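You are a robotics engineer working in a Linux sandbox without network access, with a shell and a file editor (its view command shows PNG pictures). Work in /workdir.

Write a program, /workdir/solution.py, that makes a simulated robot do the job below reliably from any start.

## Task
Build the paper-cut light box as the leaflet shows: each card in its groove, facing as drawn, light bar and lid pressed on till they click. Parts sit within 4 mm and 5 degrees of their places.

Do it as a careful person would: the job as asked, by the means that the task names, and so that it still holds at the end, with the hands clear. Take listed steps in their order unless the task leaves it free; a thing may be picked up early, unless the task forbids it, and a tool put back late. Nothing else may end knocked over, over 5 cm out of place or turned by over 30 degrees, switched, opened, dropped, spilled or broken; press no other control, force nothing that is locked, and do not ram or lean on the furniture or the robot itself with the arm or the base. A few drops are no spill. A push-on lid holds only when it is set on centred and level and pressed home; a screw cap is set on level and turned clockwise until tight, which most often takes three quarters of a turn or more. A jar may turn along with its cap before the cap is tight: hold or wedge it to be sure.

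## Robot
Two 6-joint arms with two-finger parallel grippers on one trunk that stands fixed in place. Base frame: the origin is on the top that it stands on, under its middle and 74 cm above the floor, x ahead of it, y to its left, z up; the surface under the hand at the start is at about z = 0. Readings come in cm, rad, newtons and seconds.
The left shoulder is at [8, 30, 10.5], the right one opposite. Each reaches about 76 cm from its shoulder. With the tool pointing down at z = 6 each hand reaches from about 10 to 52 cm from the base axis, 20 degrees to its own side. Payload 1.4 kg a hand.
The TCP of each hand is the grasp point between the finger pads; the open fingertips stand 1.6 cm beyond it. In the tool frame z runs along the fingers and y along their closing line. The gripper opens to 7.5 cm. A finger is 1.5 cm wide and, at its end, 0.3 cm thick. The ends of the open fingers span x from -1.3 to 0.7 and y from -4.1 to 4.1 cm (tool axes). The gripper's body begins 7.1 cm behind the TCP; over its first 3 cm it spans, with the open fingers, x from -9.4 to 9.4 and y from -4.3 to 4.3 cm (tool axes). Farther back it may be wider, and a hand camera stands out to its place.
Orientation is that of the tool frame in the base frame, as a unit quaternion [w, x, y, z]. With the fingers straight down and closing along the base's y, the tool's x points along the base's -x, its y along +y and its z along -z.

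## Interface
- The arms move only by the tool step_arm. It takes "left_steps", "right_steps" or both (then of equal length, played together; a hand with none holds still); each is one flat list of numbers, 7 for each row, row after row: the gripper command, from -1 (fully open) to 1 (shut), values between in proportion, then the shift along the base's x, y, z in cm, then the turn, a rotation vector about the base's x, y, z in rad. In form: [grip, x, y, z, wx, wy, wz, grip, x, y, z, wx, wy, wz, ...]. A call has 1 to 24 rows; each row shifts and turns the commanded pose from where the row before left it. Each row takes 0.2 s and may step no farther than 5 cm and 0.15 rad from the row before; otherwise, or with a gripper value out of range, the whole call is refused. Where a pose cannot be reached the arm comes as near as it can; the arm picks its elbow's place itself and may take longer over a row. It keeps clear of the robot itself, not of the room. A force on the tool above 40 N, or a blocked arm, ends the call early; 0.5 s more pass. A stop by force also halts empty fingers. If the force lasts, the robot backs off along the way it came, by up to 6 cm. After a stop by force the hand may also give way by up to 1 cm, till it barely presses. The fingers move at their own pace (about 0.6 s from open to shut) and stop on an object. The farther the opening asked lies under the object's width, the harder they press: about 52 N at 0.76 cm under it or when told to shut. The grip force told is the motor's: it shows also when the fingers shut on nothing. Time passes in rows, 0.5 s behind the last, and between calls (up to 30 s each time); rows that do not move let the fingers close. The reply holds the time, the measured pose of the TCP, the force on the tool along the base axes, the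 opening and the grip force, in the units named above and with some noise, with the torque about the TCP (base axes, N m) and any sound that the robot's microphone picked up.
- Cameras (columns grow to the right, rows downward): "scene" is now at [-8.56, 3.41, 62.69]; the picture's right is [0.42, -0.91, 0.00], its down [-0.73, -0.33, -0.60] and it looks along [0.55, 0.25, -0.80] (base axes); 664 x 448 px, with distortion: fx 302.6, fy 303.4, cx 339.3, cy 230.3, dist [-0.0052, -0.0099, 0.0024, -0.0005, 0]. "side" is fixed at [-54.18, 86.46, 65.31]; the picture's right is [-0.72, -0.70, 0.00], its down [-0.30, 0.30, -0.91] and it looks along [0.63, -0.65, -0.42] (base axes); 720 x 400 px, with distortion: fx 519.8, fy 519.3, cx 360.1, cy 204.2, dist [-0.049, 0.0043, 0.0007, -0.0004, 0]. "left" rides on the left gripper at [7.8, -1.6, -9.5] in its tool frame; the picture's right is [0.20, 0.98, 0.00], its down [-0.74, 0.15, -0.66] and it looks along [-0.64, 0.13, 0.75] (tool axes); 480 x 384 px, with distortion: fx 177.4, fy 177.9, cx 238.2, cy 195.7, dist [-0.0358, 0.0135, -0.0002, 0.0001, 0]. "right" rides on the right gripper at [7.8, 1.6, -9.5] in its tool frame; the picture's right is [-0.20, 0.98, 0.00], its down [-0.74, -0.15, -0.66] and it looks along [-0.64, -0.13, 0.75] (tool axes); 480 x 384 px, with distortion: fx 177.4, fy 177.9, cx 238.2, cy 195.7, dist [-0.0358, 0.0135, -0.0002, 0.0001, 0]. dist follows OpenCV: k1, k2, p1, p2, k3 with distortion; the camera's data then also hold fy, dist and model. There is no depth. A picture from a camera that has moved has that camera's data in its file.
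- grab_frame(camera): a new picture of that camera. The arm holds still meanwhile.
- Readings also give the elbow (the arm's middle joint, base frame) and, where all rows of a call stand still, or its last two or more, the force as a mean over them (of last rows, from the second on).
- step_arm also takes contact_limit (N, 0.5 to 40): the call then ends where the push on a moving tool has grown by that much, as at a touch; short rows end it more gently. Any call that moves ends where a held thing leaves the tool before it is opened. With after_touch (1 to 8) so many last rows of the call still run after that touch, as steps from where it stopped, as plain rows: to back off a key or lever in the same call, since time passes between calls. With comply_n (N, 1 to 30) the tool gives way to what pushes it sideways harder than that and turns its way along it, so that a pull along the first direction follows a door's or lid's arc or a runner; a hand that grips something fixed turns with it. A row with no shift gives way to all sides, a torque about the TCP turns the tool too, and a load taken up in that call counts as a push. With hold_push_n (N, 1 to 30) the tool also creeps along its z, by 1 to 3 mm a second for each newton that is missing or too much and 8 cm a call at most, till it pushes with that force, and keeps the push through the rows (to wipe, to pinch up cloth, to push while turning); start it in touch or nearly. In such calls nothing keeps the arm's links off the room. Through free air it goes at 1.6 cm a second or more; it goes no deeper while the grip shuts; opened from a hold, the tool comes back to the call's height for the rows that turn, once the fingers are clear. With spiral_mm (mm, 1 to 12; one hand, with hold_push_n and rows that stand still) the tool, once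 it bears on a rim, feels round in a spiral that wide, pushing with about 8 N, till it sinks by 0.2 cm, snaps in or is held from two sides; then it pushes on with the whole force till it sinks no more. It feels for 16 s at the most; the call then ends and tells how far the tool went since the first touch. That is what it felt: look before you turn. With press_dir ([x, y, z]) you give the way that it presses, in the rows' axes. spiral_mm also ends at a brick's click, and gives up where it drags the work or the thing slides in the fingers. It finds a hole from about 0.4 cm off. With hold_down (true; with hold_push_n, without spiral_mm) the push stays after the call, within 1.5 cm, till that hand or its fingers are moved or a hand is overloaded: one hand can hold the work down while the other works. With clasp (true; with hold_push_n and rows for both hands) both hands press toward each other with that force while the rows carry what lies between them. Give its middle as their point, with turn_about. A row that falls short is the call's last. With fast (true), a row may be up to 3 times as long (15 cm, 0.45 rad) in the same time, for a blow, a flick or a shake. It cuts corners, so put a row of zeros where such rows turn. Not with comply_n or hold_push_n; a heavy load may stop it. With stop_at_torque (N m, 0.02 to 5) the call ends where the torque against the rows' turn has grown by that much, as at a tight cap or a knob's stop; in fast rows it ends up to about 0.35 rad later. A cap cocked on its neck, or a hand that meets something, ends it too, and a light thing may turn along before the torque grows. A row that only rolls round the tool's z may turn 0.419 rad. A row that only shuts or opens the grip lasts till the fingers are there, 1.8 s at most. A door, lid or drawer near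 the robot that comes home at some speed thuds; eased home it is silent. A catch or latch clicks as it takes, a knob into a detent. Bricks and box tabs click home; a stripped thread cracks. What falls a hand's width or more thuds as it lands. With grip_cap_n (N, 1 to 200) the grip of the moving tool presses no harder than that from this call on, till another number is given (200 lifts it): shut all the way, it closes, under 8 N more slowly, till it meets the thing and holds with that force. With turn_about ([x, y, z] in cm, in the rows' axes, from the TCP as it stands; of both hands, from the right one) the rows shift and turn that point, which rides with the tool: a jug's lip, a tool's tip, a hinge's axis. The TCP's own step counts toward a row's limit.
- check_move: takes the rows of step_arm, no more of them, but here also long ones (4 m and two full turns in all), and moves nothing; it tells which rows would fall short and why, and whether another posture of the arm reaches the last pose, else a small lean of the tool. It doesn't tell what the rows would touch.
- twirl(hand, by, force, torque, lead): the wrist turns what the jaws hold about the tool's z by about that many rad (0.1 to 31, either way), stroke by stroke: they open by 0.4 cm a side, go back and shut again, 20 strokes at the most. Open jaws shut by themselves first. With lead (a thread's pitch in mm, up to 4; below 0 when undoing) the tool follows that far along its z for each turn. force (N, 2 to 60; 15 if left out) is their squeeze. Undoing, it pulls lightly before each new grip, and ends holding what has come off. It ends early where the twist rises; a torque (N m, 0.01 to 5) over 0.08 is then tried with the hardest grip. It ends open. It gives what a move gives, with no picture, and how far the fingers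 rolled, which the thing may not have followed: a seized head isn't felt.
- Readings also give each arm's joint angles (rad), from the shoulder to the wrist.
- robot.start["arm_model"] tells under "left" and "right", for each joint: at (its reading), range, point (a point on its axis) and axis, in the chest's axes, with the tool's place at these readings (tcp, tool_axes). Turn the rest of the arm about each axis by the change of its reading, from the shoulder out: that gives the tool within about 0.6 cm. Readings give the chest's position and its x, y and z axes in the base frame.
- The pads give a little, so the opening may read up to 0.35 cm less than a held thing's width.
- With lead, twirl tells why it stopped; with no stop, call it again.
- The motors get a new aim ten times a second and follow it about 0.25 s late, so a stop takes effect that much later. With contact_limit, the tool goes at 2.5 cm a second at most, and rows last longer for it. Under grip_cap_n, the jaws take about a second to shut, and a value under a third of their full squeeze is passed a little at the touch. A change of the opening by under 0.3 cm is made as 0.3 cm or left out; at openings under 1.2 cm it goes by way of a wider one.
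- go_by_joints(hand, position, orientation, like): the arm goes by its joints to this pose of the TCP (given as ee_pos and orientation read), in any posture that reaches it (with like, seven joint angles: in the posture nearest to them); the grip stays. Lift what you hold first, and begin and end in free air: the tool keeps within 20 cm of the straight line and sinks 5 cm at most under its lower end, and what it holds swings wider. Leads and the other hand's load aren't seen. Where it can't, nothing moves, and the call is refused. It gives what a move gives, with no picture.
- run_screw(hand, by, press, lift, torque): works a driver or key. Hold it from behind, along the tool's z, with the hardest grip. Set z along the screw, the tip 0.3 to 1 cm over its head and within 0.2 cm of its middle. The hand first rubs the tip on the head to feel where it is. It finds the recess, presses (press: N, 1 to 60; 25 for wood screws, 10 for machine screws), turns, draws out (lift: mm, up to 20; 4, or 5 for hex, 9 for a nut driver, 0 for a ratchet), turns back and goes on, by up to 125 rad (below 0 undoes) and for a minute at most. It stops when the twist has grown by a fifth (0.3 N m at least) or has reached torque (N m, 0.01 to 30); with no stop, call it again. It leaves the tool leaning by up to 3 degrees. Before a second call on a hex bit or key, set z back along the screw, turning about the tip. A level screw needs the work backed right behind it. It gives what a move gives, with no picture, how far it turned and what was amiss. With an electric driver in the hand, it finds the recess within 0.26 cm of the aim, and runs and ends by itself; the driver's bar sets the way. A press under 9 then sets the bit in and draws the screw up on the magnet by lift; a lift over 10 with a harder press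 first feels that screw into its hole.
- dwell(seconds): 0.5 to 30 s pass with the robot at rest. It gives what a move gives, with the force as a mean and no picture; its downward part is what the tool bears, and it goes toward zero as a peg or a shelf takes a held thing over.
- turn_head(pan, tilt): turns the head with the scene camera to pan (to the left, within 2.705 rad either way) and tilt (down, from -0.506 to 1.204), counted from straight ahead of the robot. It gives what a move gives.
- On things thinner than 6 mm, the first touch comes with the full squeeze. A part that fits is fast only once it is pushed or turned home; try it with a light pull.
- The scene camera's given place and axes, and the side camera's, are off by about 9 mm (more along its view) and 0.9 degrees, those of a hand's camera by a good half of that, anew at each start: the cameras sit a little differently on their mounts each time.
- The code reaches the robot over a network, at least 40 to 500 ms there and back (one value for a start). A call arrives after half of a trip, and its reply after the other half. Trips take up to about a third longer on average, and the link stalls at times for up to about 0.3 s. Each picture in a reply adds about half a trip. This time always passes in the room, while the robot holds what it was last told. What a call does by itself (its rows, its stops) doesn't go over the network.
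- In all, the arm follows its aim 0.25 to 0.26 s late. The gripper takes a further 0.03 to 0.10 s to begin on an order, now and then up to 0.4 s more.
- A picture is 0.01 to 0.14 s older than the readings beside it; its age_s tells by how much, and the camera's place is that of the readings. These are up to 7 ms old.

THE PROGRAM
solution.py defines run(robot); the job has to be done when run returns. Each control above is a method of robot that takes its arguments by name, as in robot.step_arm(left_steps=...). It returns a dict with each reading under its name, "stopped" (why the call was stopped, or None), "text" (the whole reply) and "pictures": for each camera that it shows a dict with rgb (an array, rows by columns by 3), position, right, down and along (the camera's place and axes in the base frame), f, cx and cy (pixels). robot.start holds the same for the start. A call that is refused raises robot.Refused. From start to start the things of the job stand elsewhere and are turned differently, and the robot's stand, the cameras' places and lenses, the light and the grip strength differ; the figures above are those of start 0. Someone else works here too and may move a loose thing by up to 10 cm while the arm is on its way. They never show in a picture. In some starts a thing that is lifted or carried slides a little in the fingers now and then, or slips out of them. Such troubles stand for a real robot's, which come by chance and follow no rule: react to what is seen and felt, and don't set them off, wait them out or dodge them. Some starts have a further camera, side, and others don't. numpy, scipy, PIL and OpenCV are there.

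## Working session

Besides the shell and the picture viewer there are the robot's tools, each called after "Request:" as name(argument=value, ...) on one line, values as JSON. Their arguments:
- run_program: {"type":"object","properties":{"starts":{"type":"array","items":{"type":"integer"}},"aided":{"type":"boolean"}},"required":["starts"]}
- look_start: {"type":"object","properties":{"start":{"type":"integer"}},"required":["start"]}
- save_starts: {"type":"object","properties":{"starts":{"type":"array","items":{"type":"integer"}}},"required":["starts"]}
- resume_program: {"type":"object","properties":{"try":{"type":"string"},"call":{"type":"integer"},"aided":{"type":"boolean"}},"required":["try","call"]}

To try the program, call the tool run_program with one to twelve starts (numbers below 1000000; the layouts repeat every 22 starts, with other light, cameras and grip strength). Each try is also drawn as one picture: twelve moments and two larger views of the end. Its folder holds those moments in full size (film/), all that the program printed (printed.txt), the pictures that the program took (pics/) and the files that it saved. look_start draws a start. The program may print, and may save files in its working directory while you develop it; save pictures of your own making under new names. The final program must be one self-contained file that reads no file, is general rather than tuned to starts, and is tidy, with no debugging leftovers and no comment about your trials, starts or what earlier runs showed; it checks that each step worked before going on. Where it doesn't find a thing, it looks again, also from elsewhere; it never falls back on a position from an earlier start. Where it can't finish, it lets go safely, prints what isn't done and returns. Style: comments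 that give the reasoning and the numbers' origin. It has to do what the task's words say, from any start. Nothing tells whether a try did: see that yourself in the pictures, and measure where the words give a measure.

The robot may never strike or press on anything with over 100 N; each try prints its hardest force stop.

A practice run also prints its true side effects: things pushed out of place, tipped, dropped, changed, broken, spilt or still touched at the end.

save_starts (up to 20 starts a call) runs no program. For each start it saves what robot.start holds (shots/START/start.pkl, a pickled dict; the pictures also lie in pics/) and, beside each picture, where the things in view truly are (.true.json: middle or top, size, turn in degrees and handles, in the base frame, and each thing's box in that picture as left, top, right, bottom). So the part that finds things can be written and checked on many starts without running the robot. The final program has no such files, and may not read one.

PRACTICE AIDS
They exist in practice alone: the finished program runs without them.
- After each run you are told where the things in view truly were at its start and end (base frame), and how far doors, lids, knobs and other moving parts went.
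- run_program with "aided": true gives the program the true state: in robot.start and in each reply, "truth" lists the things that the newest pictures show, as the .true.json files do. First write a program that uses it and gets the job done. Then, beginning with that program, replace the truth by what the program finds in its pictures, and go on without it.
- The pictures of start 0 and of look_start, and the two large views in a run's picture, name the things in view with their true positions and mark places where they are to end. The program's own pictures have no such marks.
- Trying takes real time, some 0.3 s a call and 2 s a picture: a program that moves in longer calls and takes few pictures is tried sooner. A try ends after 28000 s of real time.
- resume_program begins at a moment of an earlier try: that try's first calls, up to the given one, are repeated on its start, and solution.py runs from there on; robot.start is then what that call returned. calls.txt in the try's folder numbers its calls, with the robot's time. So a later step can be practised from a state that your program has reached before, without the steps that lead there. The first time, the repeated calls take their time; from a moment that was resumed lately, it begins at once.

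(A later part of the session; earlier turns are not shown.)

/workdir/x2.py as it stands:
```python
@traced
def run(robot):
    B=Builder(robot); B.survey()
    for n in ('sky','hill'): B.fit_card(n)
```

```bash
cd /workdir; cat runs/010_start10/trace.txt
```

```text
[6 11s]   cand case [25.75 12.5 ] 0.57 0.35
[6 11s]   cand case [25.45 13.1 ] 0.60 0.74
[6 11s]   cand case [25.75 12.5 ] 0.57 0.38
[6 11s]   fit scene case 0.74 715 [-0.62  0.2   1.63  0.72 -0.01 -1.97] 
[6 11s]   cand lid [39.7 -7.6] 0.99 0.81
[6 11s]   cand lid [42.7  -8.05] 0.89 0.51
[6 11s]   cand lid [40.45 -8.5 ] 0.69 0.58
[6 11s]   cand lid [39.85 -7.3 ] 0.71 0.58
[6 11s]   cand lid [39.85 -6.7 ] 0.70 0.58
[6 11s]   cand lid [43.3 -8.5] 0.63 0.40
[6 11s]   fit scene lid 0.81 308 [-0.26 -0.04  0.02 -0.01 -0.06 -1.77] 
[6 11s]   cand sky [37.45 33.2 ] 0.92 0.70
[6 11s]   cand sky [39.1  34.25] 0.62 0.70
[6 11s]   cand sky [40.15 31.85] 0.57 0.32
[6 11s]   fit scene sky 0.70 162 [ 0.21  0.2  -0.02  0.02 -1.77 -0.4 ] 
[6 11s]   cand hill [23.8 -7.9] 1.00 0.76
[6 11s]   cand hill [25.3  -7.45] 0.61 0.68
[6 11s]   cand hill [22.15 -7.6 ] 0.59 0.64
[6 11s]   fit scene hill 0.76 219 [ 0.15  0.25  0.03 -0.05  0.14 -0.61] 
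[6 11s]   cand fir [28.9 -7.6] 0.81 0.74
[6 11s]   cand fir [ 24.25 -36.25] 0.59 0.48
[6 11s]   fit scene fir 0.74 207 [-0.39 -0.08 -0.   -0.03  0.94 -0.62] 
[6 11s]   cand tree [23.65 33.65] 0.95 0.74
[6 11s]   cand tree [20.5  32.75] 0.56 0.22
[6 11s]   cand tree [17.65 29.45] 0.56 0.23
[6 11s]   fit scene tree 0.74 211 [-0.37 -0.19 -0.06 -0.09  1.92  0.11] 
[6 11s]   cand owl [18.7  -7.75] 0.96 0.74
[6 11s]   cand owl [19.9 -7.6] 0.58 0.29
[6 11s]   fit scene owl 0.74 251 [ 0.18  0.12  0.01  0.02 -2.1   1.1 ] 
[6 11s]   cand grass [33.1 33.2] 0.91 0.69
[6 11s]   fit scene grass 0.69 245 [-0.09  0.23 -0.03 -0.07  1.84 -0.03] 
[6 11s]   cand mount [28.15 33.65] 0.80 0.70
[6 11s]   cand mount [23.05 31.1 ] 0.55 0.22
[6 11s]   cand mount [22.15 29.9 ] 0.61 0.21
[6 11s]   cand mount [30.1 32.3] 0.59 0.43
[6 11s]   fit scene mount 0.70 130 [ 0.2  -0.09  0.01  0.07 -1.85 -0.08] 
[6 11s]   cand bar [46.  39.2] 0.56 0.58
[6 11s]   cand bar [ 36.55 -49.3 ] 0.60 0.36
[8 45s]   fit left case 0.90 621 [-0.    0.44 -0.25  1.37 -2.88 -4.65] 
[10 49s]   fit left case 0.88 657 [ 0.23 -0.4   0.08 -0.79 -0.12  0.13] 
[13 58s]   fit right case 0.81 672 [-1.23  1.49  1.09  2.13 -0.33  3.25] 
[15 62s]   fit right case 0.88 641 [ 0.19  0.45  0.12  0.78 -0.29  0.07] 
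[17 68s]   fit scene case 0.73 714 [-0.02  0.    0.02  0.07  0.03  0.01] 
[17 68s]   fit scene sky 0.75 149 [ 0.03  0.01 -0.01  0.03 -0.12  0.04] 
[17 68s] == grip sky left yaw -90 tilt 24 y -0.5 lean 0 worth 8.6 room [0.16 0.15 0.17 0.17 0.18 0.25] offs [-0.18  0.4   0.1   0.48  0.76  4.58]
[21 77s]   fit left case 0.86 396 [-0.75  0.24 -0.09  0.01  0.48 -0.61] 
[21 77s]   fit left sky 0.69 152 [-0.12 -0.02 -0.01  0.01  0.15  0.26] 
[23 81s]   fit left case 0.84 256 [ 0.16  0.09 -0.08  0.04 -0.37 -0.  ] 
[23 81s]   fit left sky 0.71 157 [-0.01 -0.   -0.    0.    0.01  0.03] 
[23 81s] grasp miss [ 0.08  0.04 -0.16 -0.56  0.1  -0.07]
[25 86s] opening 0.11
[27 88s]   fit left case 0.82 510 [-0.2  -0.08  0.1  -0.05  0.25  0.05] 
[27 88s]   fit left sky 0.67 115 [ 0.02  0.08  0.03  0.25  0.22 -0.07] 
[28 88s]   fit scene case 0.76 714 [-0.01  0.    0.01  0.03  0.03 -0.01] 
[28 88s]   fit scene sky 0.66 133 [ 0.02  0.05  0.16 -0.28 -0.11  0.02] 
[28 88s] held sky ends [ 9.89 13.52 -8.09] [ 9.94 27.52 -8.14] rot [-0.22  0.69 -0.2 ] sd [0.06 0.08 0.08 0.52 0.25 0.2 ] case [25.39 12.83  0.9   0.    0.   -0.27] F [-6.9, -3.3, -4.0]
[30 95s]   fit left case 0.88 549 [ 0.2  -0.46  0.22 -0.66 -0.15  0.07] 
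[30 95s]   fit left sky 0.78 115 [-0.   -0.01  0.01  0.03 -0.07 -0.08] 
[31 95s]   fit scene case 0.70 603 [-0.01 -0.    0.01  0.03  0.02  0.02] 
[31 95s]   fit scene sky 0.83 143 [-0.    0.08 -0.01  0.37 -0.05  0.1 ] 
[31 95s] held sky ends [-0.52 -6.66  2.58] [-0.42  7.29  1.42] rot [-4.77 -4.1  -0.23] sd [0.02 0.05 0.06 0.39 0.22 0.18] case [25.36 12.81  0.9   0.    0.   -0.18] F [4.4, -0.3, 4.2]
[34 104s]   fit left case 0.91 543 [ 0.05 -0.02  0.03 -0.01 -0.03 -0.01] 
[34 104s]   fit left sky 0.77 115 [-0.   -0.01  0.01 -0.05 -0.01 -0.04] 
[35 104s]   fit scene case 0.70 598 [-0.01  0.    0.01  0.02  0.02  0.01] 
[35 104s]   fit scene sky 0.81 143 [-0.   -0.02 -0.   -0.17 -0.    0.02] 
[35 104s] held sky ends [-0.32 -7.22  1.99] [-0.2   6.71  0.55] rot [-5.92 -3.68 -0.3 ] sd [0.02 0.04 0.05 0.32 0.18 0.15] case [25.36 12.81  0.9   0.    0.   -0.16] F [2.1, -1.6, 0.7]
[35 104s] line up [0.21 0.04 0.07]
[37 111s]   fit left case 0.91 544 [-0.02  0.02 -0.02  0.06  0.03  0.04] 
[37 111s]   fit left sky 0.79 115 [-0.   -0.    0.    0.    0.   -0.01] 
[38 111s]   fit scene case 0.70 599 [-0.01  0.    0.01  0.02  0.01 -0.  ] 
[38 111s]   fit scene sky 0.82 143 [ 0.   -0.03 -0.   -0.04 -0.01 -0.02] 
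[38 111s] held sky ends [-0.23 -7.22  2.13] [-0.15  6.7   0.68] rot [-5.95 -3.74 -0.16] sd [0.02 0.04 0.05 0.3  0.16 0.14] case [25.36 12.81  0.9   0.    0.   -0.14] F [-0.1, -0.6, -0.5]
[38 111s] line up [0.15 0.05 0.08]
[40 118s]   fit left case 0.90 545 [-0.04 -0.05  0.01 -0.02  0.02 -0.12] 
[40 118s]   fit left sky 0.77 115 [ 0.    0.    0.   -0.02  0.   -0.  ] 
[41 118s]   fit scene case 0.70 599 [0.   0.01 0.01 0.01 0.01 0.03] 
[41 118s]   fit scene sky 0.82 143 [-0.    0.01  0.01 -0.09 -0.04  0.01] 
[41 118s] held sky ends [-0.2  -7.23  2.31] [-0.06  6.69  0.8 ] rot [-6.21 -4.12 -0.32] sd [0.02 0.04 0.05 0.29 0.15 0.14] case [25.35 12.81  0.9   0.    0.   -0.17] F [-1.0, 0.2, -2.8]
[41 118s] line up [0.09 0.06 0.25]
[43 125s]   fit left case 0.91 547 [ 0.01 -0.01 -0.01  0.02 -0.02 -0.04] 
[43 125s]   fit left sky 0.80 115 [0.   0.   0.01 0.02 0.01 0.01] 
[44 125s]   fit scene case 0.70 600 [0.   0.01 0.   0.01 0.01 0.03] 
[44 125s]   fit scene sky 0.82 143 [-0.    0.01 -0.01 -0.04 -0.02  0.01] 
[44 125s] held sky ends [-0.08 -7.16  2.15] [-0.03  6.77  0.75] rot [-5.73 -3.95 -0.02] sd [0.02 0.04 0.05 0.29 0.14 0.13] case [25.35 12.81  0.9   0.    0.   -0.17] F [2.2, -1.0, 0.6]
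[44 125s] line up [0.03 0.02 0.15]
[46 129s]   fit left case 0.91 572 [ 0.01  0.07 -0.04  0.03  0.05  0.12] 
[46 129s]   fit left sky 0.79 112 [-0.   -0.01  0.01  0.01 -0.01 -0.04] 
[47 129s]   fit scene case 0.69 599 [-0.   -0.01  0.    0.01  0.   -0.02] 
[47 129s]   fit scene sky 0.79 139 [-0.    0.02  0.    0.01 -0.01  0.02] 
[47 129s] held sky ends [-0.18 -7.09  0.42] [-0.02  6.84 -0.99] rot [-5.79 -1.98 -0.55] sd [0.01 0.04 0.05 0.29 0.14 0.13] case [25.36 12.82  0.9   0.    0.   -0.16] F [-1.0, -2.4, 4.0]
[49 133s]   fit left case 0.90 582 [ 0.   -0.04  0.06 -0.12 -0.06  0.03] 
[49 133s]   fit left sky 0.79 102 [-0.   -0.01  0.01  0.02  0.   -0.  ] 
[50 133s]   fit scene case 0.69 592 [ 0.   -0.    0.    0.01  0.   -0.01] 
[50 133s]   fit scene sky 0.79 129 [-0.    0.01  0.    0.04 -0.01  0.02] 
[50 133s] held sky ends [ 0.05 -7.16 -1.33] [ 0.05  6.83 -1.8 ] rot [-1.91 -0.71 -0.  ] sd [0.01 0.04 0.05 0.3  0.15 0.13] case [25.36 12.81  0.9   0.    0.   -0.15] F [-5.2, 4.8, -6.4]
[52 138s]   fit left case 0.89 594 [-0.02 -0.03  0.   -0.04  0.03  0.02] 
[52 138s]   fit left sky 0.78 81 [-0.   -0.    0.01  0.   -0.02 -0.04] 
[53 138s]   fit scene case 0.70 575 [ 0.01 -0.    0.    0.01 -0.    0.  ] 
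[53 138s]   fit scene sky 0.74 111 [-0.    0.   -0.03  0.07 -0.01 -0.  ] 
[53 138s] held sky ends [ 0.01 -7.06 -4.15] [ 0.02  6.94 -4.14] rot [ 0.01  0.28 -0.02] sd [0.01 0.04 0.05 0.32 0.16 0.13] case [25.36 12.81  0.9   0.    0.   -0.13] F [2.1, 1.3, 2.7]
[55 143s]   fit left case 0.87 604 [-0.   -0.05  0.03 -0.04  0.    0.04] 
[55 143s]   fit left sky 0.75 53 [ 0.    0.    0.   -0.03  0.    0.01] 
[56 143s]   fit scene case 0.72 584 [-0.    0.01  0.    0.01 -0.    0.03] 
[56 143s]   fit scene sky 0.75 75 [-0.01 -0.01 -0.01  0.08  0.01  0.04] 
[56 143s] held sky ends [ 0.05 -7.1  -8.19] [ 0.06  6.9  -8.24] rot [-0.2  -0.36 -0.04] sd [0.02 0.05 0.05 0.33 0.16 0.15] case [25.35 12.81  0.9   0.    0.   -0.05] F [6.0, -1.3, 2.8]
[59 149s]   fit left case 0.89 590 [-0.    0.03  0.   -0.01 -0.02  0.03] 
[59 149s]   fit left sky 0.86 66 [ 0.02  0.    0.03 -0.06 -0.07  0.02] 
[60 149s]   fit scene case 0.73 611 [ 0.03 -0.03  0.    0.01 -0.01 -0.01] 
[60 149s]   fit scene sky 0.76 83 [-0.    0.    0.02  0.23 -0.01 -0.01] 
[60 149s] SEATED sky [ 0.02  0.    0.04  0.16 -0.06  0.02]
[61 149s]   fit scene case 0.73 613 [-0.   -0.    0.    0.01 -0.01  0.01] 
[61 149s]   fit scene hill 0.71 172 [-0.03 -0.    0.   -0.02  0.19  0.04] 
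[61 149s] == grip hill left yaw -90 tilt 24 y 0.0 lean 0 worth 8.6 room [0.6  0.14 0.17 0.16 0.18 0.25] offs [ 0.13  0.43 -0.02  0.69  0.72  5.57]
[65 159s]   fit left hill 0.65 208 [-0.26 -0.2   0.27 -0.58  0.95  0.28] 
[67 163s]   fit left hill 0.64 217 [ 0.01 -0.07  0.03 -0.23  0.08  0.08] 
[67 163s] grasp miss [ 0.16  0.12 -0.11 -0.02 -0.02 -0.03]
[69 167s] opening 0.11
[71 170s]   fit left hill 0.65 145 [ 0.02  0.14 -0.03 -0.19 -0.01  0.06] 
[72 170s]   fit scene case 0.68 483 [ 0.    0.    0.    0.01 -0.01  0.02] 
[72 170s]   fit scene hill 0.68 193 [-0.06  0.03 -0.   -0.02  0.27 -0.03] 
[72 170s] held hill ends [ -2.67 -27.48  -7.82] [ -2.56 -13.48  -7.9 ] rot [-0.33  0.63 -0.44] sd [0.1  0.05 0.13 0.39 0.29 0.3 ] case [25.36 12.82  0.9   0.   -0.   -0.02] F [-6.0, 7.0, -5.0]
[74 176s]   fit left case 0.88 503 [ 0.05  0.14 -0.14  0.34 -0.01 -0.27] 
[74 176s]   fit left hill 0.63 147 [-0.    0.08 -0.06 -0.1  -0.12  0.01] 
[75 176s]   fit scene case 0.73 554 [-0.01 -0.   -0.    0.01  0.    0.01] 
[75 176s]   fit scene hill 0.71 197 [-0.01 -0.01 -0.16  0.3   0.   -0.06] 
[75 176s] held hill ends [-0.41 -7.24  3.3 ] [-0.28  6.67  1.74] rot [-6.42 -4.51 -0.28] sd [0.02 0.04 0.06 0.32 0.19 0.17] case [25.35 12.82  0.9   0.   -0.   -0.06] F [2.2, -3.3, 4.3]
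[78 185s]   fit left case 0.87 521 [ 0.07  0.03  0.03 -0.07 -0.08  0.14] 
[78 185s]   fit left hill 0.64 147 [ 0.   -0.   -0.01 -0.    0.02  0.01] 
[79 185s]   fit scene case 0.74 583 [ 0.   -0.    0.    0.01 -0.   -0.02] 
[79 185s]   fit scene hill 0.76 194 [-0.01  0.03  0.02  0.13 -0.07 -0.03] 
[79 185s] held hill ends [-0.13 -7.28  2.16] [0.02 6.64 0.72] rot [-5.91 -4.1  -0.37] sd [0.02 0.03 0.05 0.27 0.16 0.14] case [25.35 12.82  0.9   0.   -0.   -0.06] F [-1.0, -0.3, -0.4]
[79 185s] line up [0.02 0.11 0.12]
[81 189s]   fit left case 0.88 555 [-0.06 -0.03 -0.01  0.    0.02 -0.11] 
[81 189s]   fit left hill 0.64 140 [-0.    0.01  0.01  0.04  0.02  0.  ] 
[82 189s]   fit scene case 0.73 638 [ 0.01  0.    0.    0.01 -0.   -0.02] 
[82 189s]   fit scene hill 0.74 193 [-0.    0.02 -0.01  0.08 -0.01  0.03] 
[82 189s] held hill ends [-0.03 -7.11  0.4 ] [ 0.06  6.82 -1.  ] rot [-5.75 -1.72 -0.3 ] sd [0.02 0.03 0.04 0.27 0.15 0.13] case [25.35 12.82  0.9   0.   -0.   -0.09] F [-1.7, -0.7, 2.2]
[84 193s]   fit left case 0.87 567 [-0.05 -0.02  0.03 -0.07  0.    0.02] 
[84 193s]   fit left hill 0.65 129 [-0.    0.01  0.    0.05  0.02 -0.  ] 
[85 193s]   fit scene case 0.73 557 [ 0.01 -0.01 -0.    0.    0.   -0.01] 
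[85 193s]   fit scene hill 0.70 183 [ 0.    0.   -0.01 -0.04  0.02  0.03] 
[85 193s] held hill ends [ 0.02 -7.04 -1.42] [-0.02  6.95 -1.87] rot [-1.84 -0.44  0.19] sd [0.01 0.04 0.04 0.29 0.15 0.13] case [25.35 12.82  0.9   0.   -0.   -0.06] F [1.3, 2.4, 2.3]
[87 198s]   fit left case 0.88 573 [ 0.01 -0.01 -0.01 -0.01 -0.01  0.01] 
[87 198s]   fit left hill 0.70 109 [ 0.    0.01 -0.01  0.06  0.01  0.04] 
[88 198s]   fit scene case 0.73 577 [ 0.01  0.    0.    0.   -0.    0.01] 
[88 198s]   fit scene hill 0.69 164 [-0.    0.01  0.    0.    0.01  0.01] 
[88 198s] held hill ends [ 0.03 -7.12 -4.06] [ 0.01  6.88 -4.05] rot [0.02 0.5  0.07] sd [0.01 0.04 0.04 0.31 0.15 0.13] case [25.36 12.82  0.9   0.   -0.   -0.04] F [1.9, 1.7, 4.3]
[90 203s]   fit left case 0.87 596 [ 0.01 -0.03  0.02 -0.01 -0.   -0.02] 
[90 203s]   fit left hill 0.71 75 [-0.   -0.    0.01  0.08 -0.01 -0.  ] 
[91 203s]   fit scene case 0.74 540 [-0.    0.    0.    0.   -0.   -0.01] 
[91 203s]   fit scene hill 0.63 128 [-0.   -0.   -0.01 -0.01  0.02  0.04] 
[91 203s] held hill ends [ 0.08 -7.11 -8.2 ] [ 0.07  6.89 -8.21] rot [-0.03 -0.3   0.04] sd [0.02 0.05 0.04 0.32 0.15 0.14] case [25.35 12.81  0.9   0.   -0.   -0.04] F [5.3, -0.8, 3.3]
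[94 209s]   fit left case 0.88 564 [ 0.04  0.04  0.02 -0.01 -0.06  0.01] 
[94 209s]   fit left hill 0.74 108 [ 0.05  0.02 -0.1  -0.29  0.08  0.14] 
[95 209s]   fit scene case 0.75 574 [ 0.   -0.03  0.    0.   -0.   -0.03] 
[95 209s]   fit scene hill 0.77 142 [-0.01 -0.06  0.1   0.34  0.01  0.05] 
[95 209s] SEATED hill [ 0.04 -0.03  0.01  0.04  0.1   0.16]
[95 209s] cpu 44.922034169
```

```bash
cd /workdir && wc -l src/*.py tr.py x2.py dev.py show.py && cat src/a_geom.py src/b_shapes.py
```

```text
  126 src/a_geom.py
  157 src/b_shapes.py
  265 src/c_vision.py
  146 src/d_arm.py
   22 src/e1.py
   35 src/e2.py
   42 src/e3.py
  153 src/e_scene.py
   26 src/exp.py
  157 src/f_plan.py
  180 src/g_job.py
   49 src/kin.py
   23 src/vis0.py
   42 tr.py
    4 x2.py
   55 dev.py
   18 show.py
 1500 total
"""Build the paper-cut light box: light bar, seven cards from back to front, lid.

The arms are read several degrees and millimetres off, while a card has about
1 mm of play in the case. So nothing is placed by the readings alone. Models of
the kit's parts are fitted to the edges in the pictures, and one Kalman filter
keeps the parts' places together with the errors of the arms and cameras. Each
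part is lined up over its seat by these fits, lowered, and looked at again.

Units are cm, rad and N, unless degrees are named. A pose is a 4 x 4 matrix.
"""
import itertools
from collections import namedtuple

import cv2
import numpy as np
from scipy.spatial import ConvexHull
from scipy.spatial.transform import Rotation

X, Y, Z = np.eye(3)


class Trouble(Exception):
    """A step did not work; the text says what was seen."""


# ------------------------------------------------------------------ geometry

def rot(vector):
    return cv2.Rodrigues(np.asarray(vector, float))[0]


def rotvec(R):
    return Rotation.from_matrix(R).as_rotvec()


def pose(position=(0, 0, 0), R=np.eye(3)):
    T = np.eye(4)
    T[:3, :3], T[:3, 3] = R, position
    return T


def turn(axis, degrees):
    return pose(R=rot(axis * np.radians(degrees)))


def inv(T):
    return pose(-T[:3, :3].T @ T[:3, 3], T[:3, :3].T)


def xf(T, points):
    return np.asarray(points, float) @ T[:3, :3].T + T[:3, 3]


def nudge(twist):
    """The pose for a shift (first three numbers) and a rotation vector."""
    return pose(twist[:3], rot(twist[3:]))


def gap(A, B):
    """The twist, in A's axes, that leads from pose A to pose B."""
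    D = inv(A) @ B
    return np.concatenate([D[:3, 3], rotvec(D[:3, :3])])


def between(A, B, share):
    return A @ nudge(gap(A, B) * share)


def norm(v):
    return np.linalg.norm(v, axis=-1)


def unit(v):
    return v / (norm(v)[..., None] + 1e-12)


def squared_up(axes):
    """The rotation whose columns are these slightly rounded axes."""
    return Rotation.from_matrix(np.array(axes, float).T).as_matrix()


def spread(cm, degrees):
    """Standard deviations of a twist; each argument is one number or three."""
    return np.concatenate([np.ones(3) * cm, np.ones(3) * np.radians(degrees)])


def corners(low, high):
    return np.array(list(itertools.product(*zip(low, high))), float)


def boxes(*spans):
    """Boxes given by opposite corners, as matrices that stretch and shift a cube of side 2."""
    return np.array([pose(np.add(a, b) / 2, np.diag(np.abs(np.subtract(b, a)) / 2)) for a, b in spans])


def box_distance(A, B):
    """How far boxes are apart at least, by the best of their 15 separating axes."""
    A, B = np.broadcast_arrays(A, B)
    a, b = A[..., :3, :3].swapaxes(-1, -2), B[..., :3, :3].swapaxes(-1, -2)
    crossed = np.cross(a[..., :, None, :], b[..., None, :, :]).reshape(a.shape[:-2] + (9, 3))
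    axes = unit(np.concatenate([a, b, crossed], -2))
    reach = np.abs(axes @ np.concatenate([A[..., :3, :3], B[..., :3, :3]], -1)).sum(-1)
    return (np.abs(axes @ (A - B)[..., :3, 3:])[..., 0] - reach).max(-1)


def box_corners(stack):
    return [xf(box, corners((-1, -1, -1), (1, 1, 1))) for box in stack]


def hull_planes(solids):
    """The face planes of convex solids, padded to one array."""
    faces = [np.unique(ConvexHull(s).equations.round(5), axis=0) for s in solids]
    most = max(map(len, faces))
    return np.array([f[np.arange(most) % len(f)] for f in faces])


def hidden(points, eye, planes, grown):
    """Which points lie behind one of the solids, each grown by so many cm."""
    start = np.einsum('skc,nc->nsk', planes[..., :3], points) + planes[..., 3] - grown
    rise = planes[..., :3] @ eye + planes[..., 3] - grown - start
    cut = -start / np.where(np.abs(rise) < 1e-9, 1e-9, rise)
    enter = np.where(rise <= -1e-9, cut, 0).max(-1)
    leave = np.where(rise > -1e-9, cut, 1).min(-1)
    return (np.maximum(enter, 0) < np.minimum(leave, 1)).any(-1)


# ------------------------------------------------------------ shapes of the kit
# All measures and colours are the kit's own, taken from rectified close-ups.

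# An edge lies between two faces, given by their normals. It counts only on the
# outline, unless it is a crease, which shows between its own faces too. Shade
# is +1 where the first face is the brighter side and -1 where the thing is
# darker than its background; tint is the colour on the thing's side.
Edge = namedtuple('Edge', 'start end first second shade crease tint', defaults=(0, False, (np.nan,) * 3))


class Shape:
    """A rigid thing: convex solids, edges to fit, and pairs of points (one on it,
    one just off it) by which to search for its colour."""

    def __init__(self, solids, edges, colour=None, probes=None, step=0.3):
        self.planes, self.colour, self.probes = hull_planes(solids), colour, probes
        self.boxes = boxes(*[(solid.min(0), solid.max(0)) for solid in solids])
        self.low, self.high = np.vstack(solids).min(0), np.vstack(solids).max(0)
        rows = []
        for number, edge in enumerate(edges):
            a, b = np.array(edge.start, float), np.array(edge.end, float)
            count = max(1, round(norm(b - a) / step))
            rows += [(a + (b - a) * (i + 0.5) / count, unit(b - a), number, *edge[2:]) for i in range(count)]
        (self.point, self.along, self.edge, self.first, self.second,
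         self.shade, self.crease, self.tint) = map(np.array, zip(*rows))


def chroma(rgb):
    """Colour without brightness; the offset calms the grain of dark pixels."""
    log = np.log(np.add(rgb, 20.0))
    return log - log.mean(-1, keepdims=True)


def box_edges(low, high):
    """The top, upright and foot edges of a box."""
    top, upright, foot = [], [], []
    for first, second in ((2, 0), (2, 1), (0, 1)):
        for i, j in itertools.product((0, 1), repeat=2):
            a, b = np.array(low, float), np.array(high, float)
            a[first] = b[first] = (low, high)[i][first]
            a[second] = b[second] = (low, high)[j][second]
            group = upright if first == 0 else top if i else foot
            group.append(Edge(a, b, np.eye(3)[first] * (2 * i - 1), np.eye(3)[second] * (2 * j - 1)))
    return top, upright, foot


def styled(edges, **style):
    return [edge._replace(**style) for edge in edges]


def astride(edges, inward, outward):
    """Eight probes along each edge, so far in from and out beyond their second face."""
    return np.array([(point - inward * edge.second, point + outward * edge.second) for edge in edges
                     for point in np.linspace(edge.start, edge.end, 17)[1::2]])


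# The case's axes: origin in the middle of its foot, x from the window to the
# back wall, z up. The other parts' axes are parallel to these once in place.
MAT = 0.9                                          # height of the cutting mat
CASE_X, CASE_Y, RIM, WALL = 6.7, 7.5, 10.6, 0.4
INNER_X, INNER_Y, RIB_Y = CASE_X - WALL, CASE_Y - WALL, 6.6
GROOVES = [2.1 - 1.3 * i for i in range(7)]        # x, from back to front
GROOVE_HALF = 0.14
WINDOW_Y, WINDOW_LOW, WINDOW_HIGH = 6.25, 1.2, 9.2
CARD_X, CARD_Y, CARD_Z = 0.1, 7.0, 10.0
BAR_X, BAR_Y, BAR_Z = 0.8, 6.95, 1.6
LID_X, LID_Y, LID_Z, KNOB_RADIUS, KNOB_TOP = 7.1, 7.9, 1.1, 0.9, 3.0
FINGERTIP = 1.65                                   # along the tool's z


def case_shape():
    """Light comes from above, so rim and ribs are brighter than what is beside them."""
    top, upright, foot = box_edges((-CASE_X, -CASE_Y, 0.8), (CASE_X, CASE_Y, RIM))
    edges = styled(top, shade=1, crease=True) + upright
    walls = [((INNER_X, -CASE_Y, 0), (CASE_X, CASE_Y, RIM)),
             ((-CASE_X, -CASE_Y, WINDOW_HIGH), (-INNER_X, CASE_Y, RIM)),
             ((-CASE_X, -CASE_Y, 0), (-INNER_X, CASE_Y, WINDOW_LOW))]
    for s in (-1, 1):
        walls += [((-CASE_X, s * INNER_Y, 0), (CASE_X, s * CASE_Y, RIM)),
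                  ((-CASE_X, s * WINDOW_Y, 0), (-INNER_X, s * CASE_Y, RIM)),
                  ((-CASE_X, s * RIB_Y, 0), (2.6, s * CASE_Y, RIM))]
        edges.append(Edge((s * INNER_X, -RIB_Y, RIM), (s * INNER_X, RIB_Y, RIM), Z, -s * X, 1, True))
        edges.append(Edge((2.7, s * INNER_Y, RIM), (INNER_X, s * INNER_Y, RIM), Z, -s * Y, 1, True))
        for x in GROOVES:
            for side in (-1, 1) if x > GROOVES[-1] else (1,):
                lip = x + side * GROOVE_HALF
                edges.append(Edge((lip, s * RIB_Y, 3), (lip, s * RIB_Y, RIM - 1), -s * Y, -side * X, 1, True))
    for x, face in ((-CASE_X, -X), (-INNER_X, X)):
        edges.append(Edge((x, -WINDOW_Y, WINDOW_HIGH), (x, WINDOW_Y, WINDOW_HIGH), face, -Z))
        edges += [Edge((x, s * WINDOW_Y, WINDOW_LOW), (x, s * WINDOW_Y, WINDOW_HIGH), face, -s * Y) for s in (-1, 1)]
    return Shape([corners(*wall) for wall in walls], edges, (150, 144, 128), astride(top + foot, 0.5, 0.9))


def card_shape(colour, sill=None, reach=6.0):
    """A card. Most are frames, open above their picture's sill from the left bar to y = -reach."""
    low, high, inner, lintel = (-CARD_X, -CARD_Y, 0), (CARD_X, CARD_Y, CARD_Z), CARD_Y - 1.0, CARD_Z - 1.4
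    top, upright, foot = box_edges(low, high)
    edges, solids = top + upright + foot, [(low, high)]
    if sill is not None:
        solids = [(low, (CARD_X, CARD_Y, sill)), (low, (CARD_X, -reach, CARD_Z)),
                  ((-CARD_X, inner, 0), high), ((-CARD_X, -CARD_Y, lintel), high)]
        for s in (-1, 1):
            edges.append(Edge((s * CARD_X, -reach, lintel), (s * CARD_X, inner, lintel), s * X, -Z))
            edges += [Edge((s * CARD_X, end * inner, sill), (s * CARD_X, end * inner, lintel), s * X, -end * Y)
                      for end in ((-1, 1) if reach == inner else (1,))]
    probes = astride([top[0]._replace(second=Z)] + upright[:2], 0.55, 0.7)
    shape = Shape([corners(*solid) for solid in solids], styled(edges, tint=colour), colour, probes)
    shape.boxes = boxes((low, high))
    return shape


def bar_shape():
    low, high, grey = (-BAR_X, -BAR_Y, 0), (BAR_X, BAR_Y, BAR_Z), (161, 161, 163)
    top, upright, foot = box_edges(low, high)
    edges = styled(top, crease=True) + upright + foot
    dot = [((0, y, BAR_Z), (0, 0, BAR_Z)) for y in (-4, -3, -2, -1.2, 1.2, 2, 3, 4)]      # its black button
    probes = np.vstack([astride(top[:2], 0.6, 1.2), astride(top[2:], 0.6, 1.0)[1::2], dot])
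    return Shape([corners(low, high)], edges, grey, probes)


def lid_shape():
    low, high, pink, red = (-LID_X, -LID_Y, 0), (LID_X, LID_Y, LID_Z), (218, 148, 148), (85, 5, 25)
    top, upright, foot = box_edges(low, high)
    knob = corners((-KNOB_RADIUS, -KNOB_RADIUS, LID_Z), (KNOB_RADIUS, KNOB_RADIUS, KNOB_TOP))
    edges = styled(top, crease=True, tint=pink) + styled(upright + foot, tint=red)
    return Shape([corners(low, high), knob], edges, pink, astride(top, 0.6, 0.6))


def finger_shape(side):
    """A finger in the tool's axes with the jaws shut: a plate that thickens from
    its tip, straight on the camera's side and slanted on the other."""
    levels = ((FINGERTIP, 0.23, -0.69), (0.4, 0.45, -1.6), (-0.9, 0.67, -2.54),      # z, thickness, slanted side's x
              (-2.3, 1.22, -3.55), (-5, 2.29, -5.5), (-6.5, 2.4, -9.4))
    straight = [(0.635, side * thickness, z) for z, thickness, _ in levels]
    slanted = [(x, 0, z) for z, _, x in levels]
    edges = [Edge(straight[0], straight[2], X, side * Y), Edge(straight[2], straight[4], X, side * Y),
             Edge(slanted[0], slanted[3], -side * Y, -X)]
    cuts = [corners(a, b) for a, b in zip(slanted, straight)]
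    return Shape([np.vstack(pair) for pair in zip(cuts, cuts[1:])], styled(edges, shade=-1, crease=True), step=0.15)


# The cards in the leaflet's order, from the back groove to the front one.
CARDS = {'sky': card_shape((5, 36, 80)),
         'hill': card_shape((72, 44, 96), sill=6),
         'fir': card_shape((18, 78, 74), sill=6),
         'tree': card_shape((130, 73, 6), sill=1, reach=1.5),
         'owl': card_shape((148, 88, 97), sill=1),
         'grass': card_shape((50, 92, 24), sill=2),
         'mount': card_shape((115, 111, 99))}
SHAPES = {'case': case_shape(), 'bar': bar_shape(), **CARDS, 'lid': lid_shape()}
SEATS = {'bar': pose((4.0, 0, 7.9)), **{name: pose((x, 0, WALL)) for name, x in zip(CARDS, GROOVES)},
         'lid': pose((0, 0, RIM - 0.8))}
# The leaflets lean back at 36 degrees from just behind the mat, which ends 24 cm behind the case's middle.
LEAFLETS = pose((24, 0, -MAT)) @ turn(Y, 36) @ boxes(((0, -100, 0), (2, 30, 33)))
FINGERS = {side: finger_shape(side) for side in (-1, 1)}
```

```bash
cd /workdir && cat src/c_vision.py
```

```text
# ------------------------------------------------------------------- pictures

class View:
    """One picture with its lens."""

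    def __init__(self, picture, camera):
        self.camera, self.rgb = camera, np.asarray(picture['rgb'])
        self.image = cv2.GaussianBlur(self.rgb.astype(np.float32), (0, 0), 0.5)
        self.size = np.array(self.rgb.shape[1::-1])
        self.focal = np.array([picture['f'], picture.get('fy', picture['f'])])
        self.centre = np.array([picture['cx'], picture['cy']])
        self.dist = np.array(picture.get('dist', np.zeros(5)), float)
        self.told = pose(picture['position'], squared_up([picture[k] for k in ('right', 'down', 'along')]))

    def pixels(self, points):
        """Where points, given in the camera's axes, show (OpenCV's lens model)."""
        depth = np.maximum(points[..., 2], 0.3)
        x, y = np.clip(points[..., 0] / depth, -1.6, 1.6), np.clip(points[..., 1] / depth, -1.6, 1.6)
        k1, k2, p1, p2, k3 = self.dist
        r2 = x * x + y * y
        radial = 1 + r2 * (k1 + r2 * (k2 + r2 * k3))
        return np.stack([x * radial + 2 * p1 * x * y + p2 * (r2 + 2 * x * x),
                         y * radial + 2 * p2 * x * y + p1 * (r2 + 2 * y * y)], -1) * self.focal + self.centre

    def shows(self, points):
        uv = self.pixels(points)
        return (points[..., 2] > 1) & (uv > 2).all(-1) & (uv < self.size - 3).all(-1)

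    def colours(self, uv):
        uv = uv.astype(np.float32)
        return cv2.remap(self.image, uv[..., 0], uv[..., 1], cv2.INTER_LINEAR, borderMode=cv2.BORDER_REPLICATE)


class Outline:
    """A shape's visible edge points at pose M (camera's axes), and for each the
    places across the edge where the picture has a fitting step in colour."""

    def __init__(self, view, shape, M, blockers):
        eye = inv(M)[:3, 3]
        sight = unit(eye - shape.point)
        first, second = (sight * shape.first).sum(1) > 0, (sight * shape.second).sum(1) > 0
        keep = np.flatnonzero(((first != second) | (first & shape.crease)) & view.shows(xf(M, shape.point)))
        keep = keep[~hidden(shape.point[keep], eye, shape.planes, -0.02)]
        for B, planes, grown in blockers:
            keep = keep[~hidden(xf(inv(B) @ M, shape.point[keep]), inv(B)[:3, 3], planes, grown)]
        self.view, self.shape, self.keep, self.M = view, shape, keep, M
        points = shape.point[keep]
        self.uv = view.pixels(xf(M, points))

        def slope(direction):
            return (view.pixels(xf(M, points + 1e-3 * direction)) - self.uv) * 1e3

        # The normal in the picture points onto face 1, or onto the thing.
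        stretch = slope(shape.along[keep])
        self.tangent = unit(stretch)
        self.normal = self.tangent[:, ::-1] * [1, -1]
        inward = slope(-np.where(first[keep, None], shape.second[keep], shape.first[keep]))
        self.normal *= np.where((inward * self.normal).sum(1) < 0, -1, 1)[:, None]
        self.shade = np.where(first[keep], shape.shade[keep], np.minimum(shape.shade[keep], 0))
        by_shift = np.stack([(slope(axis) * self.normal).sum(1) for axis in np.eye(3)], 1)
        self.J = np.hstack([by_shift, np.cross(points, by_shift)])
        # Besides their own scatter (0.35 px), the points of an edge share an error
        # from blur (0.2 px) and from the model (0.15 mm), which no number of them averages out.
        fellows = np.bincount(shape.edge[keep], minlength=1)[shape.edge[keep]]
        self.weight = 1 / (0.35 ** 2 + fellows * (0.2 ** 2 + (0.015 * norm(by_shift)) ** 2))
        self.share = np.minimum(norm(stretch), 8)
        self.share /= self.share.sum() + 1e-9

    def scan(self, reach):
        across = np.arange(-reach - 2, reach + 2.1, 0.5)
        line = self.uv[:, None] + across[:, None] * self.normal[:, None]
        colour = sum(self.view.colours(line + k * self.tangent[:, None]) for k in (-1, 0, 1)) / 3
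        step = colour[:, 4:-2] - colour[:, 2:-4]
        size = norm(step) * (step.sum(-1) * self.shade[:, None] >= 0)
        before, peak, after = size[:, :-2], size[:, 1:-1], size[:, 2:]
        strength = np.where((peak >= before) & (peak > after), peak ** 1.5 / (peak ** 1.5 + 14 ** 1.5), 0)
        # Stepping onto a tinted edge, the colour has to come nearer to the tint.
        off = norm(chroma(colour) - chroma(self.shape.tint[self.keep, None]))
        strength *= np.clip(0.7 + np.nan_to_num(off[:, 1:-7] - off[:, 7:-1], nan=1) / 0.25, 0.1, 1)
        place = across[4:-4] + 0.25 * (before - after) / np.minimum(before - 2 * peak + after, -1e-6)
        best = np.argsort(-strength, axis=1)[:, :max(3, int(reach) // 2)]
        self.reach, self.profile = reach, strength.astype(np.float32)
        self.place, self.strength = np.take_along_axis(place, best, 1), np.take_along_axis(strength, best, 1)
        self.place[self.strength == 0] = 0

    def rough_support(self, twists, width):
        """A quick score for very many twists: how near the points come to any step."""
        wide = cv2.dilate(self.profile, np.ones((1, 2 * round(width) + 1)))
        wide = cv2.blur(wide, (2 * round(2 * width) + 1, 1))
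        wide[:, [0, -1]] = 0
        column = np.clip(np.rint((twists @ self.J.T + self.reach) * 2).astype(int), 0, wide.shape[1] - 1)
        return wide[np.arange(len(wide)), column] @ self.share

    def nearest(self, twists, width):
        """For each twist and point: the best step within about `width` px, and its worth."""
        miss = self.place - (twists @ self.J.T)[..., None]
        worth = self.strength * np.exp(-0.5 * (miss / width) ** 2)
        return self.place[np.arange(len(self.place)), worth.argmax(-1)], worth.max(-1)

    def pull(self, twists, widths, prior, offset):
        """Reweighted least squares from each twist, with ever less tolerance."""
        for width in widths:
            place, worth = self.nearest(twists, width)
            weighted = (worth * self.weight / max(1, width ** 2))[..., None] * self.J
            push = np.einsum('knc,kn->kc', weighted, place) - prior @ offset
            twists = np.linalg.solve(weighted.transpose(0, 2, 1) @ self.J + prior, push[..., None])[..., 0]
        return twists


class Fit:
    """A pose M of a shape in a camera's axes, and what the picture says about it."""

    def __init__(self, outline):
        place, worth = (a[0] for a in outline.nearest(np.zeros((1, 6)), 0.8))
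        weighted = outline.J.T * worth * outline.weight
        self.M, self.outline, self.worth, self.miss = outline.M, outline, worth, place
        self.information, self.push = weighted @ outline.J, weighted @ place
        self.support = float(worth @ outline.share)


def fit_shape(view, shape, expected, covariance, blockers):
    """Fit a shape near its expected pose. Gives None where too little of it shows."""
    prior = np.linalg.inv(covariance + np.diag(spread(0.003, 0.01) ** 2))
    dice = np.random.default_rng(0)

    def outline_at(M, reach):
        outline = Outline(view, shape, M, blockers)
        if len(outline.keep) < 12:
            return None
        if reach is None:
            outline.doubt = np.sqrt(np.percentile(((outline.J @ covariance) * outline.J).sum(1), 85))
            reach = int(np.clip(3 * outline.doubt + 2, 3, 45))
        outline.scan(reach)
        return outline

    def merit(support, twist):
        # A tenth more of the edges found outweighs about 3.5 standard deviations.
        return 60 * support - 0.5 * np.einsum('...a,ab,...b->...', twist, prior, twist)

    wide = outline_at(expected, None)
    if wide is None:
        return None
    twists = dice.multivariate_normal(np.zeros(6), 1.5 * covariance, 6000 if wide.doubt > 3 else 600,
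                                      check_valid='ignore')
    twists[0] = 0
    width = float(np.clip(wide.doubt / 3, 1, 4))
    twists = twists[np.argsort(-wide.rough_support(twists, width))[:30]]
    twists = wide.pull(twists, np.geomspace(1.5 * width, 1, 7), prior, np.zeros(6))
    twists = twists[np.argsort(-merit(wide.nearest(twists, 1)[1] @ wide.share, twists))]
    fits, tried = [], []
    for twist in twists:
        if len(tried) == 4 or any(np.abs(wide.J @ (twist - other)).max() < 1.5 for other in tried):
            continue
        tried.append(twist)
        outline = outline_at(expected @ nudge(twist), 6)
        for widths in ((min(width, 2.5), 1.2, 1), (1, 0.8, 0.8)):
            if outline is not None:
                better = outline.pull(np.zeros((1, 6)), widths, prior, gap(expected, outline.M))[0]
                outline = outline_at(outline.M @ nudge(better), 3)
        if outline is not None:
            fits.append(Fit(outline))
    return max(fits, key=lambda fit: merit(fit.support, gap(expected, fit.M)), default=None)


def candidates(view, camera, shape, known):
    """The likeliest poses of a shape that stands on the mat, anywhere in the arms'
    reach, each with its score. What the known boxes cover is left out."""
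    # Between cameras and lights a colour varies by about 0.1 in chroma, a strong
    # one by more, and its brightness by a factor of 1.6.
    tint, light = chroma(shape.colour), np.log((view.image.mean(-1) + 20) / (np.mean(shape.colour) + 20))
    like = np.exp(-0.5 * ((norm(chroma(view.image) - tint) / (0.1 + 0.15 * norm(tint))) ** 2 + (light / 0.5) ** 2))
    for points in box_corners(inv(camera) @ known):
        points = np.linspace(points[:, None], points, 12).reshape(-1, 3)
        points = points[np.abs(points[:, :2]).max(1) < 1.6 * points[:, 2]]
        if len(points):
            cv2.fillConvexPoly(like, cv2.convexHull(np.rint(view.pixels(points)).astype(np.int32)), -1)

    def scores(places):
        turned = Rotation.from_rotvec(places[:, 2:] * Z).as_matrix()
        points = shape.probes.reshape(-1, 3) @ turned.swapaxes(1, 2) + (places * (1, 1, 0) + MAT * Z)[:, None]
        points = xf(inv(camera), points)
        column, row = np.moveaxis(np.clip(np.rint(view.pixels(points)), 0, view.size - 1).astype(int), -1, 0)
        found = np.where(view.shows(points), like[row, column], -1)
        on, off = found[:, ::2], found[:, 1::2]
        visible = (on >= 0) & (off >= 0)
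        return (np.clip(2 * (on - off), -0.4, 1) * visible).mean(1) / np.maximum(visible.mean(1), 0.7)

    spots = np.array(list(itertools.product(np.arange(10, 52, 0.6), np.arange(-55, 55, 0.6), [0])))
    places = [spots + yaw * Z for yaw in np.radians(np.arange(-90, 90, 6))]
    score, places = np.concatenate([scores(group) for group in places]), np.vstack(places)
    finer = np.array(list(itertools.product((-2, -1, 0, 1, 2), repeat=3))) * (0.15, 0.15, 0.025)
    for _ in range(6):
        near = places[score.argmax()] + finer
        x, y, yaw = near[scores(near).argmax()]
        yield pose((x, y, MAT), rot(yaw * Z)), scores(near).max()
        score[norm((places - (x, y, yaw)) * (1, 1, 5)) < 2] = -1


class Belief:
    """A Kalman filter over named poses and vectors; a pose varies by a twist in its own axes."""

    def __init__(self):
        self.value, self.rows, self.covariance = {}, {}, np.zeros((0, 0))

    def __getitem__(self, name):
        return self.value[name]

    def set(self, name, value, deviations):
        """Start afresh on one entry, unrelated to the others."""
        if name not in self.rows:
            self.rows[name] = len(self.covariance) + np.arange(len(deviations))
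            self.covariance = np.pad(self.covariance, (0, len(deviations)))
        self.value[name] = value
        self.covariance[self.rows[name], :] = self.covariance[:, self.rows[name]] = 0
        self.loosen(name, deviations)

    def loosen(self, name, deviations):
        self.covariance[self.rows[name], self.rows[name]] += np.square(deviations)

    def fade(self, name, kept, deviations):
        """Let a vector drift back toward zero with these long-run deviations."""
        scale = np.ones(len(self.covariance))
        scale[self.rows[name]] = kept
        self.value[name] = self.value[name] * kept
        self.covariance *= np.outer(scale, scale)
        self.loosen(name, deviations * np.sqrt(1 - kept ** 2))

    def rewrite(self, name, place):
        """Replace a pose by a function of the state, as when a part changes hands."""
        change = np.eye(len(self.covariance))
        change[self.rows[name]] = self.slope(place, self.value)
        self.value[name] = place(self.value)
        self.covariance = change @ self.covariance @ change.T

    @staticmethod
    def shifted(value, step):
        return value @ nudge(step) if value.ndim == 2 else value + step

    def slope(self, place, state):
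        base, slope = place(state), np.zeros((6, len(self.covariance)))
        for name, rows in self.rows.items():
            def probe(step):
                return place({**state, name: self.shifted(state[name], 1e-4 * step)})
            if not np.array_equal(probe(np.ones(len(rows))), base):
                slope[:, rows] = np.transpose([gap(base, probe(step)) * 1e4 for step in np.eye(len(rows))])
        return slope

    def doubt(self, place):
        """The covariance of the pose that `place` makes of the state."""
        slope = self.slope(place, self.value)
        return slope @ self.covariance @ slope.T

    def absorb(self, place, fit):
        """Take in a fit of the pose `place`, linearising anew three times."""
        step, state = np.zeros(len(self.covariance)), self.value
        for _ in range(3):
            slope = self.slope(place, state)
            cross = self.covariance @ slope.T
            gain = cross @ np.linalg.inv(np.eye(6) + fit.information @ slope @ cross)
            step = gain @ (fit.push - fit.information @ (gap(fit.M, place(state)) - slope @ step))
            state = {name: self.shifted(self.value[name], step[rows]) for name, rows in self.rows.items()}
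        self.covariance -= gain @ fit.information @ cross.T
        self.value, self.covariance = state, (self.covariance + self.covariance.T) / 2
```

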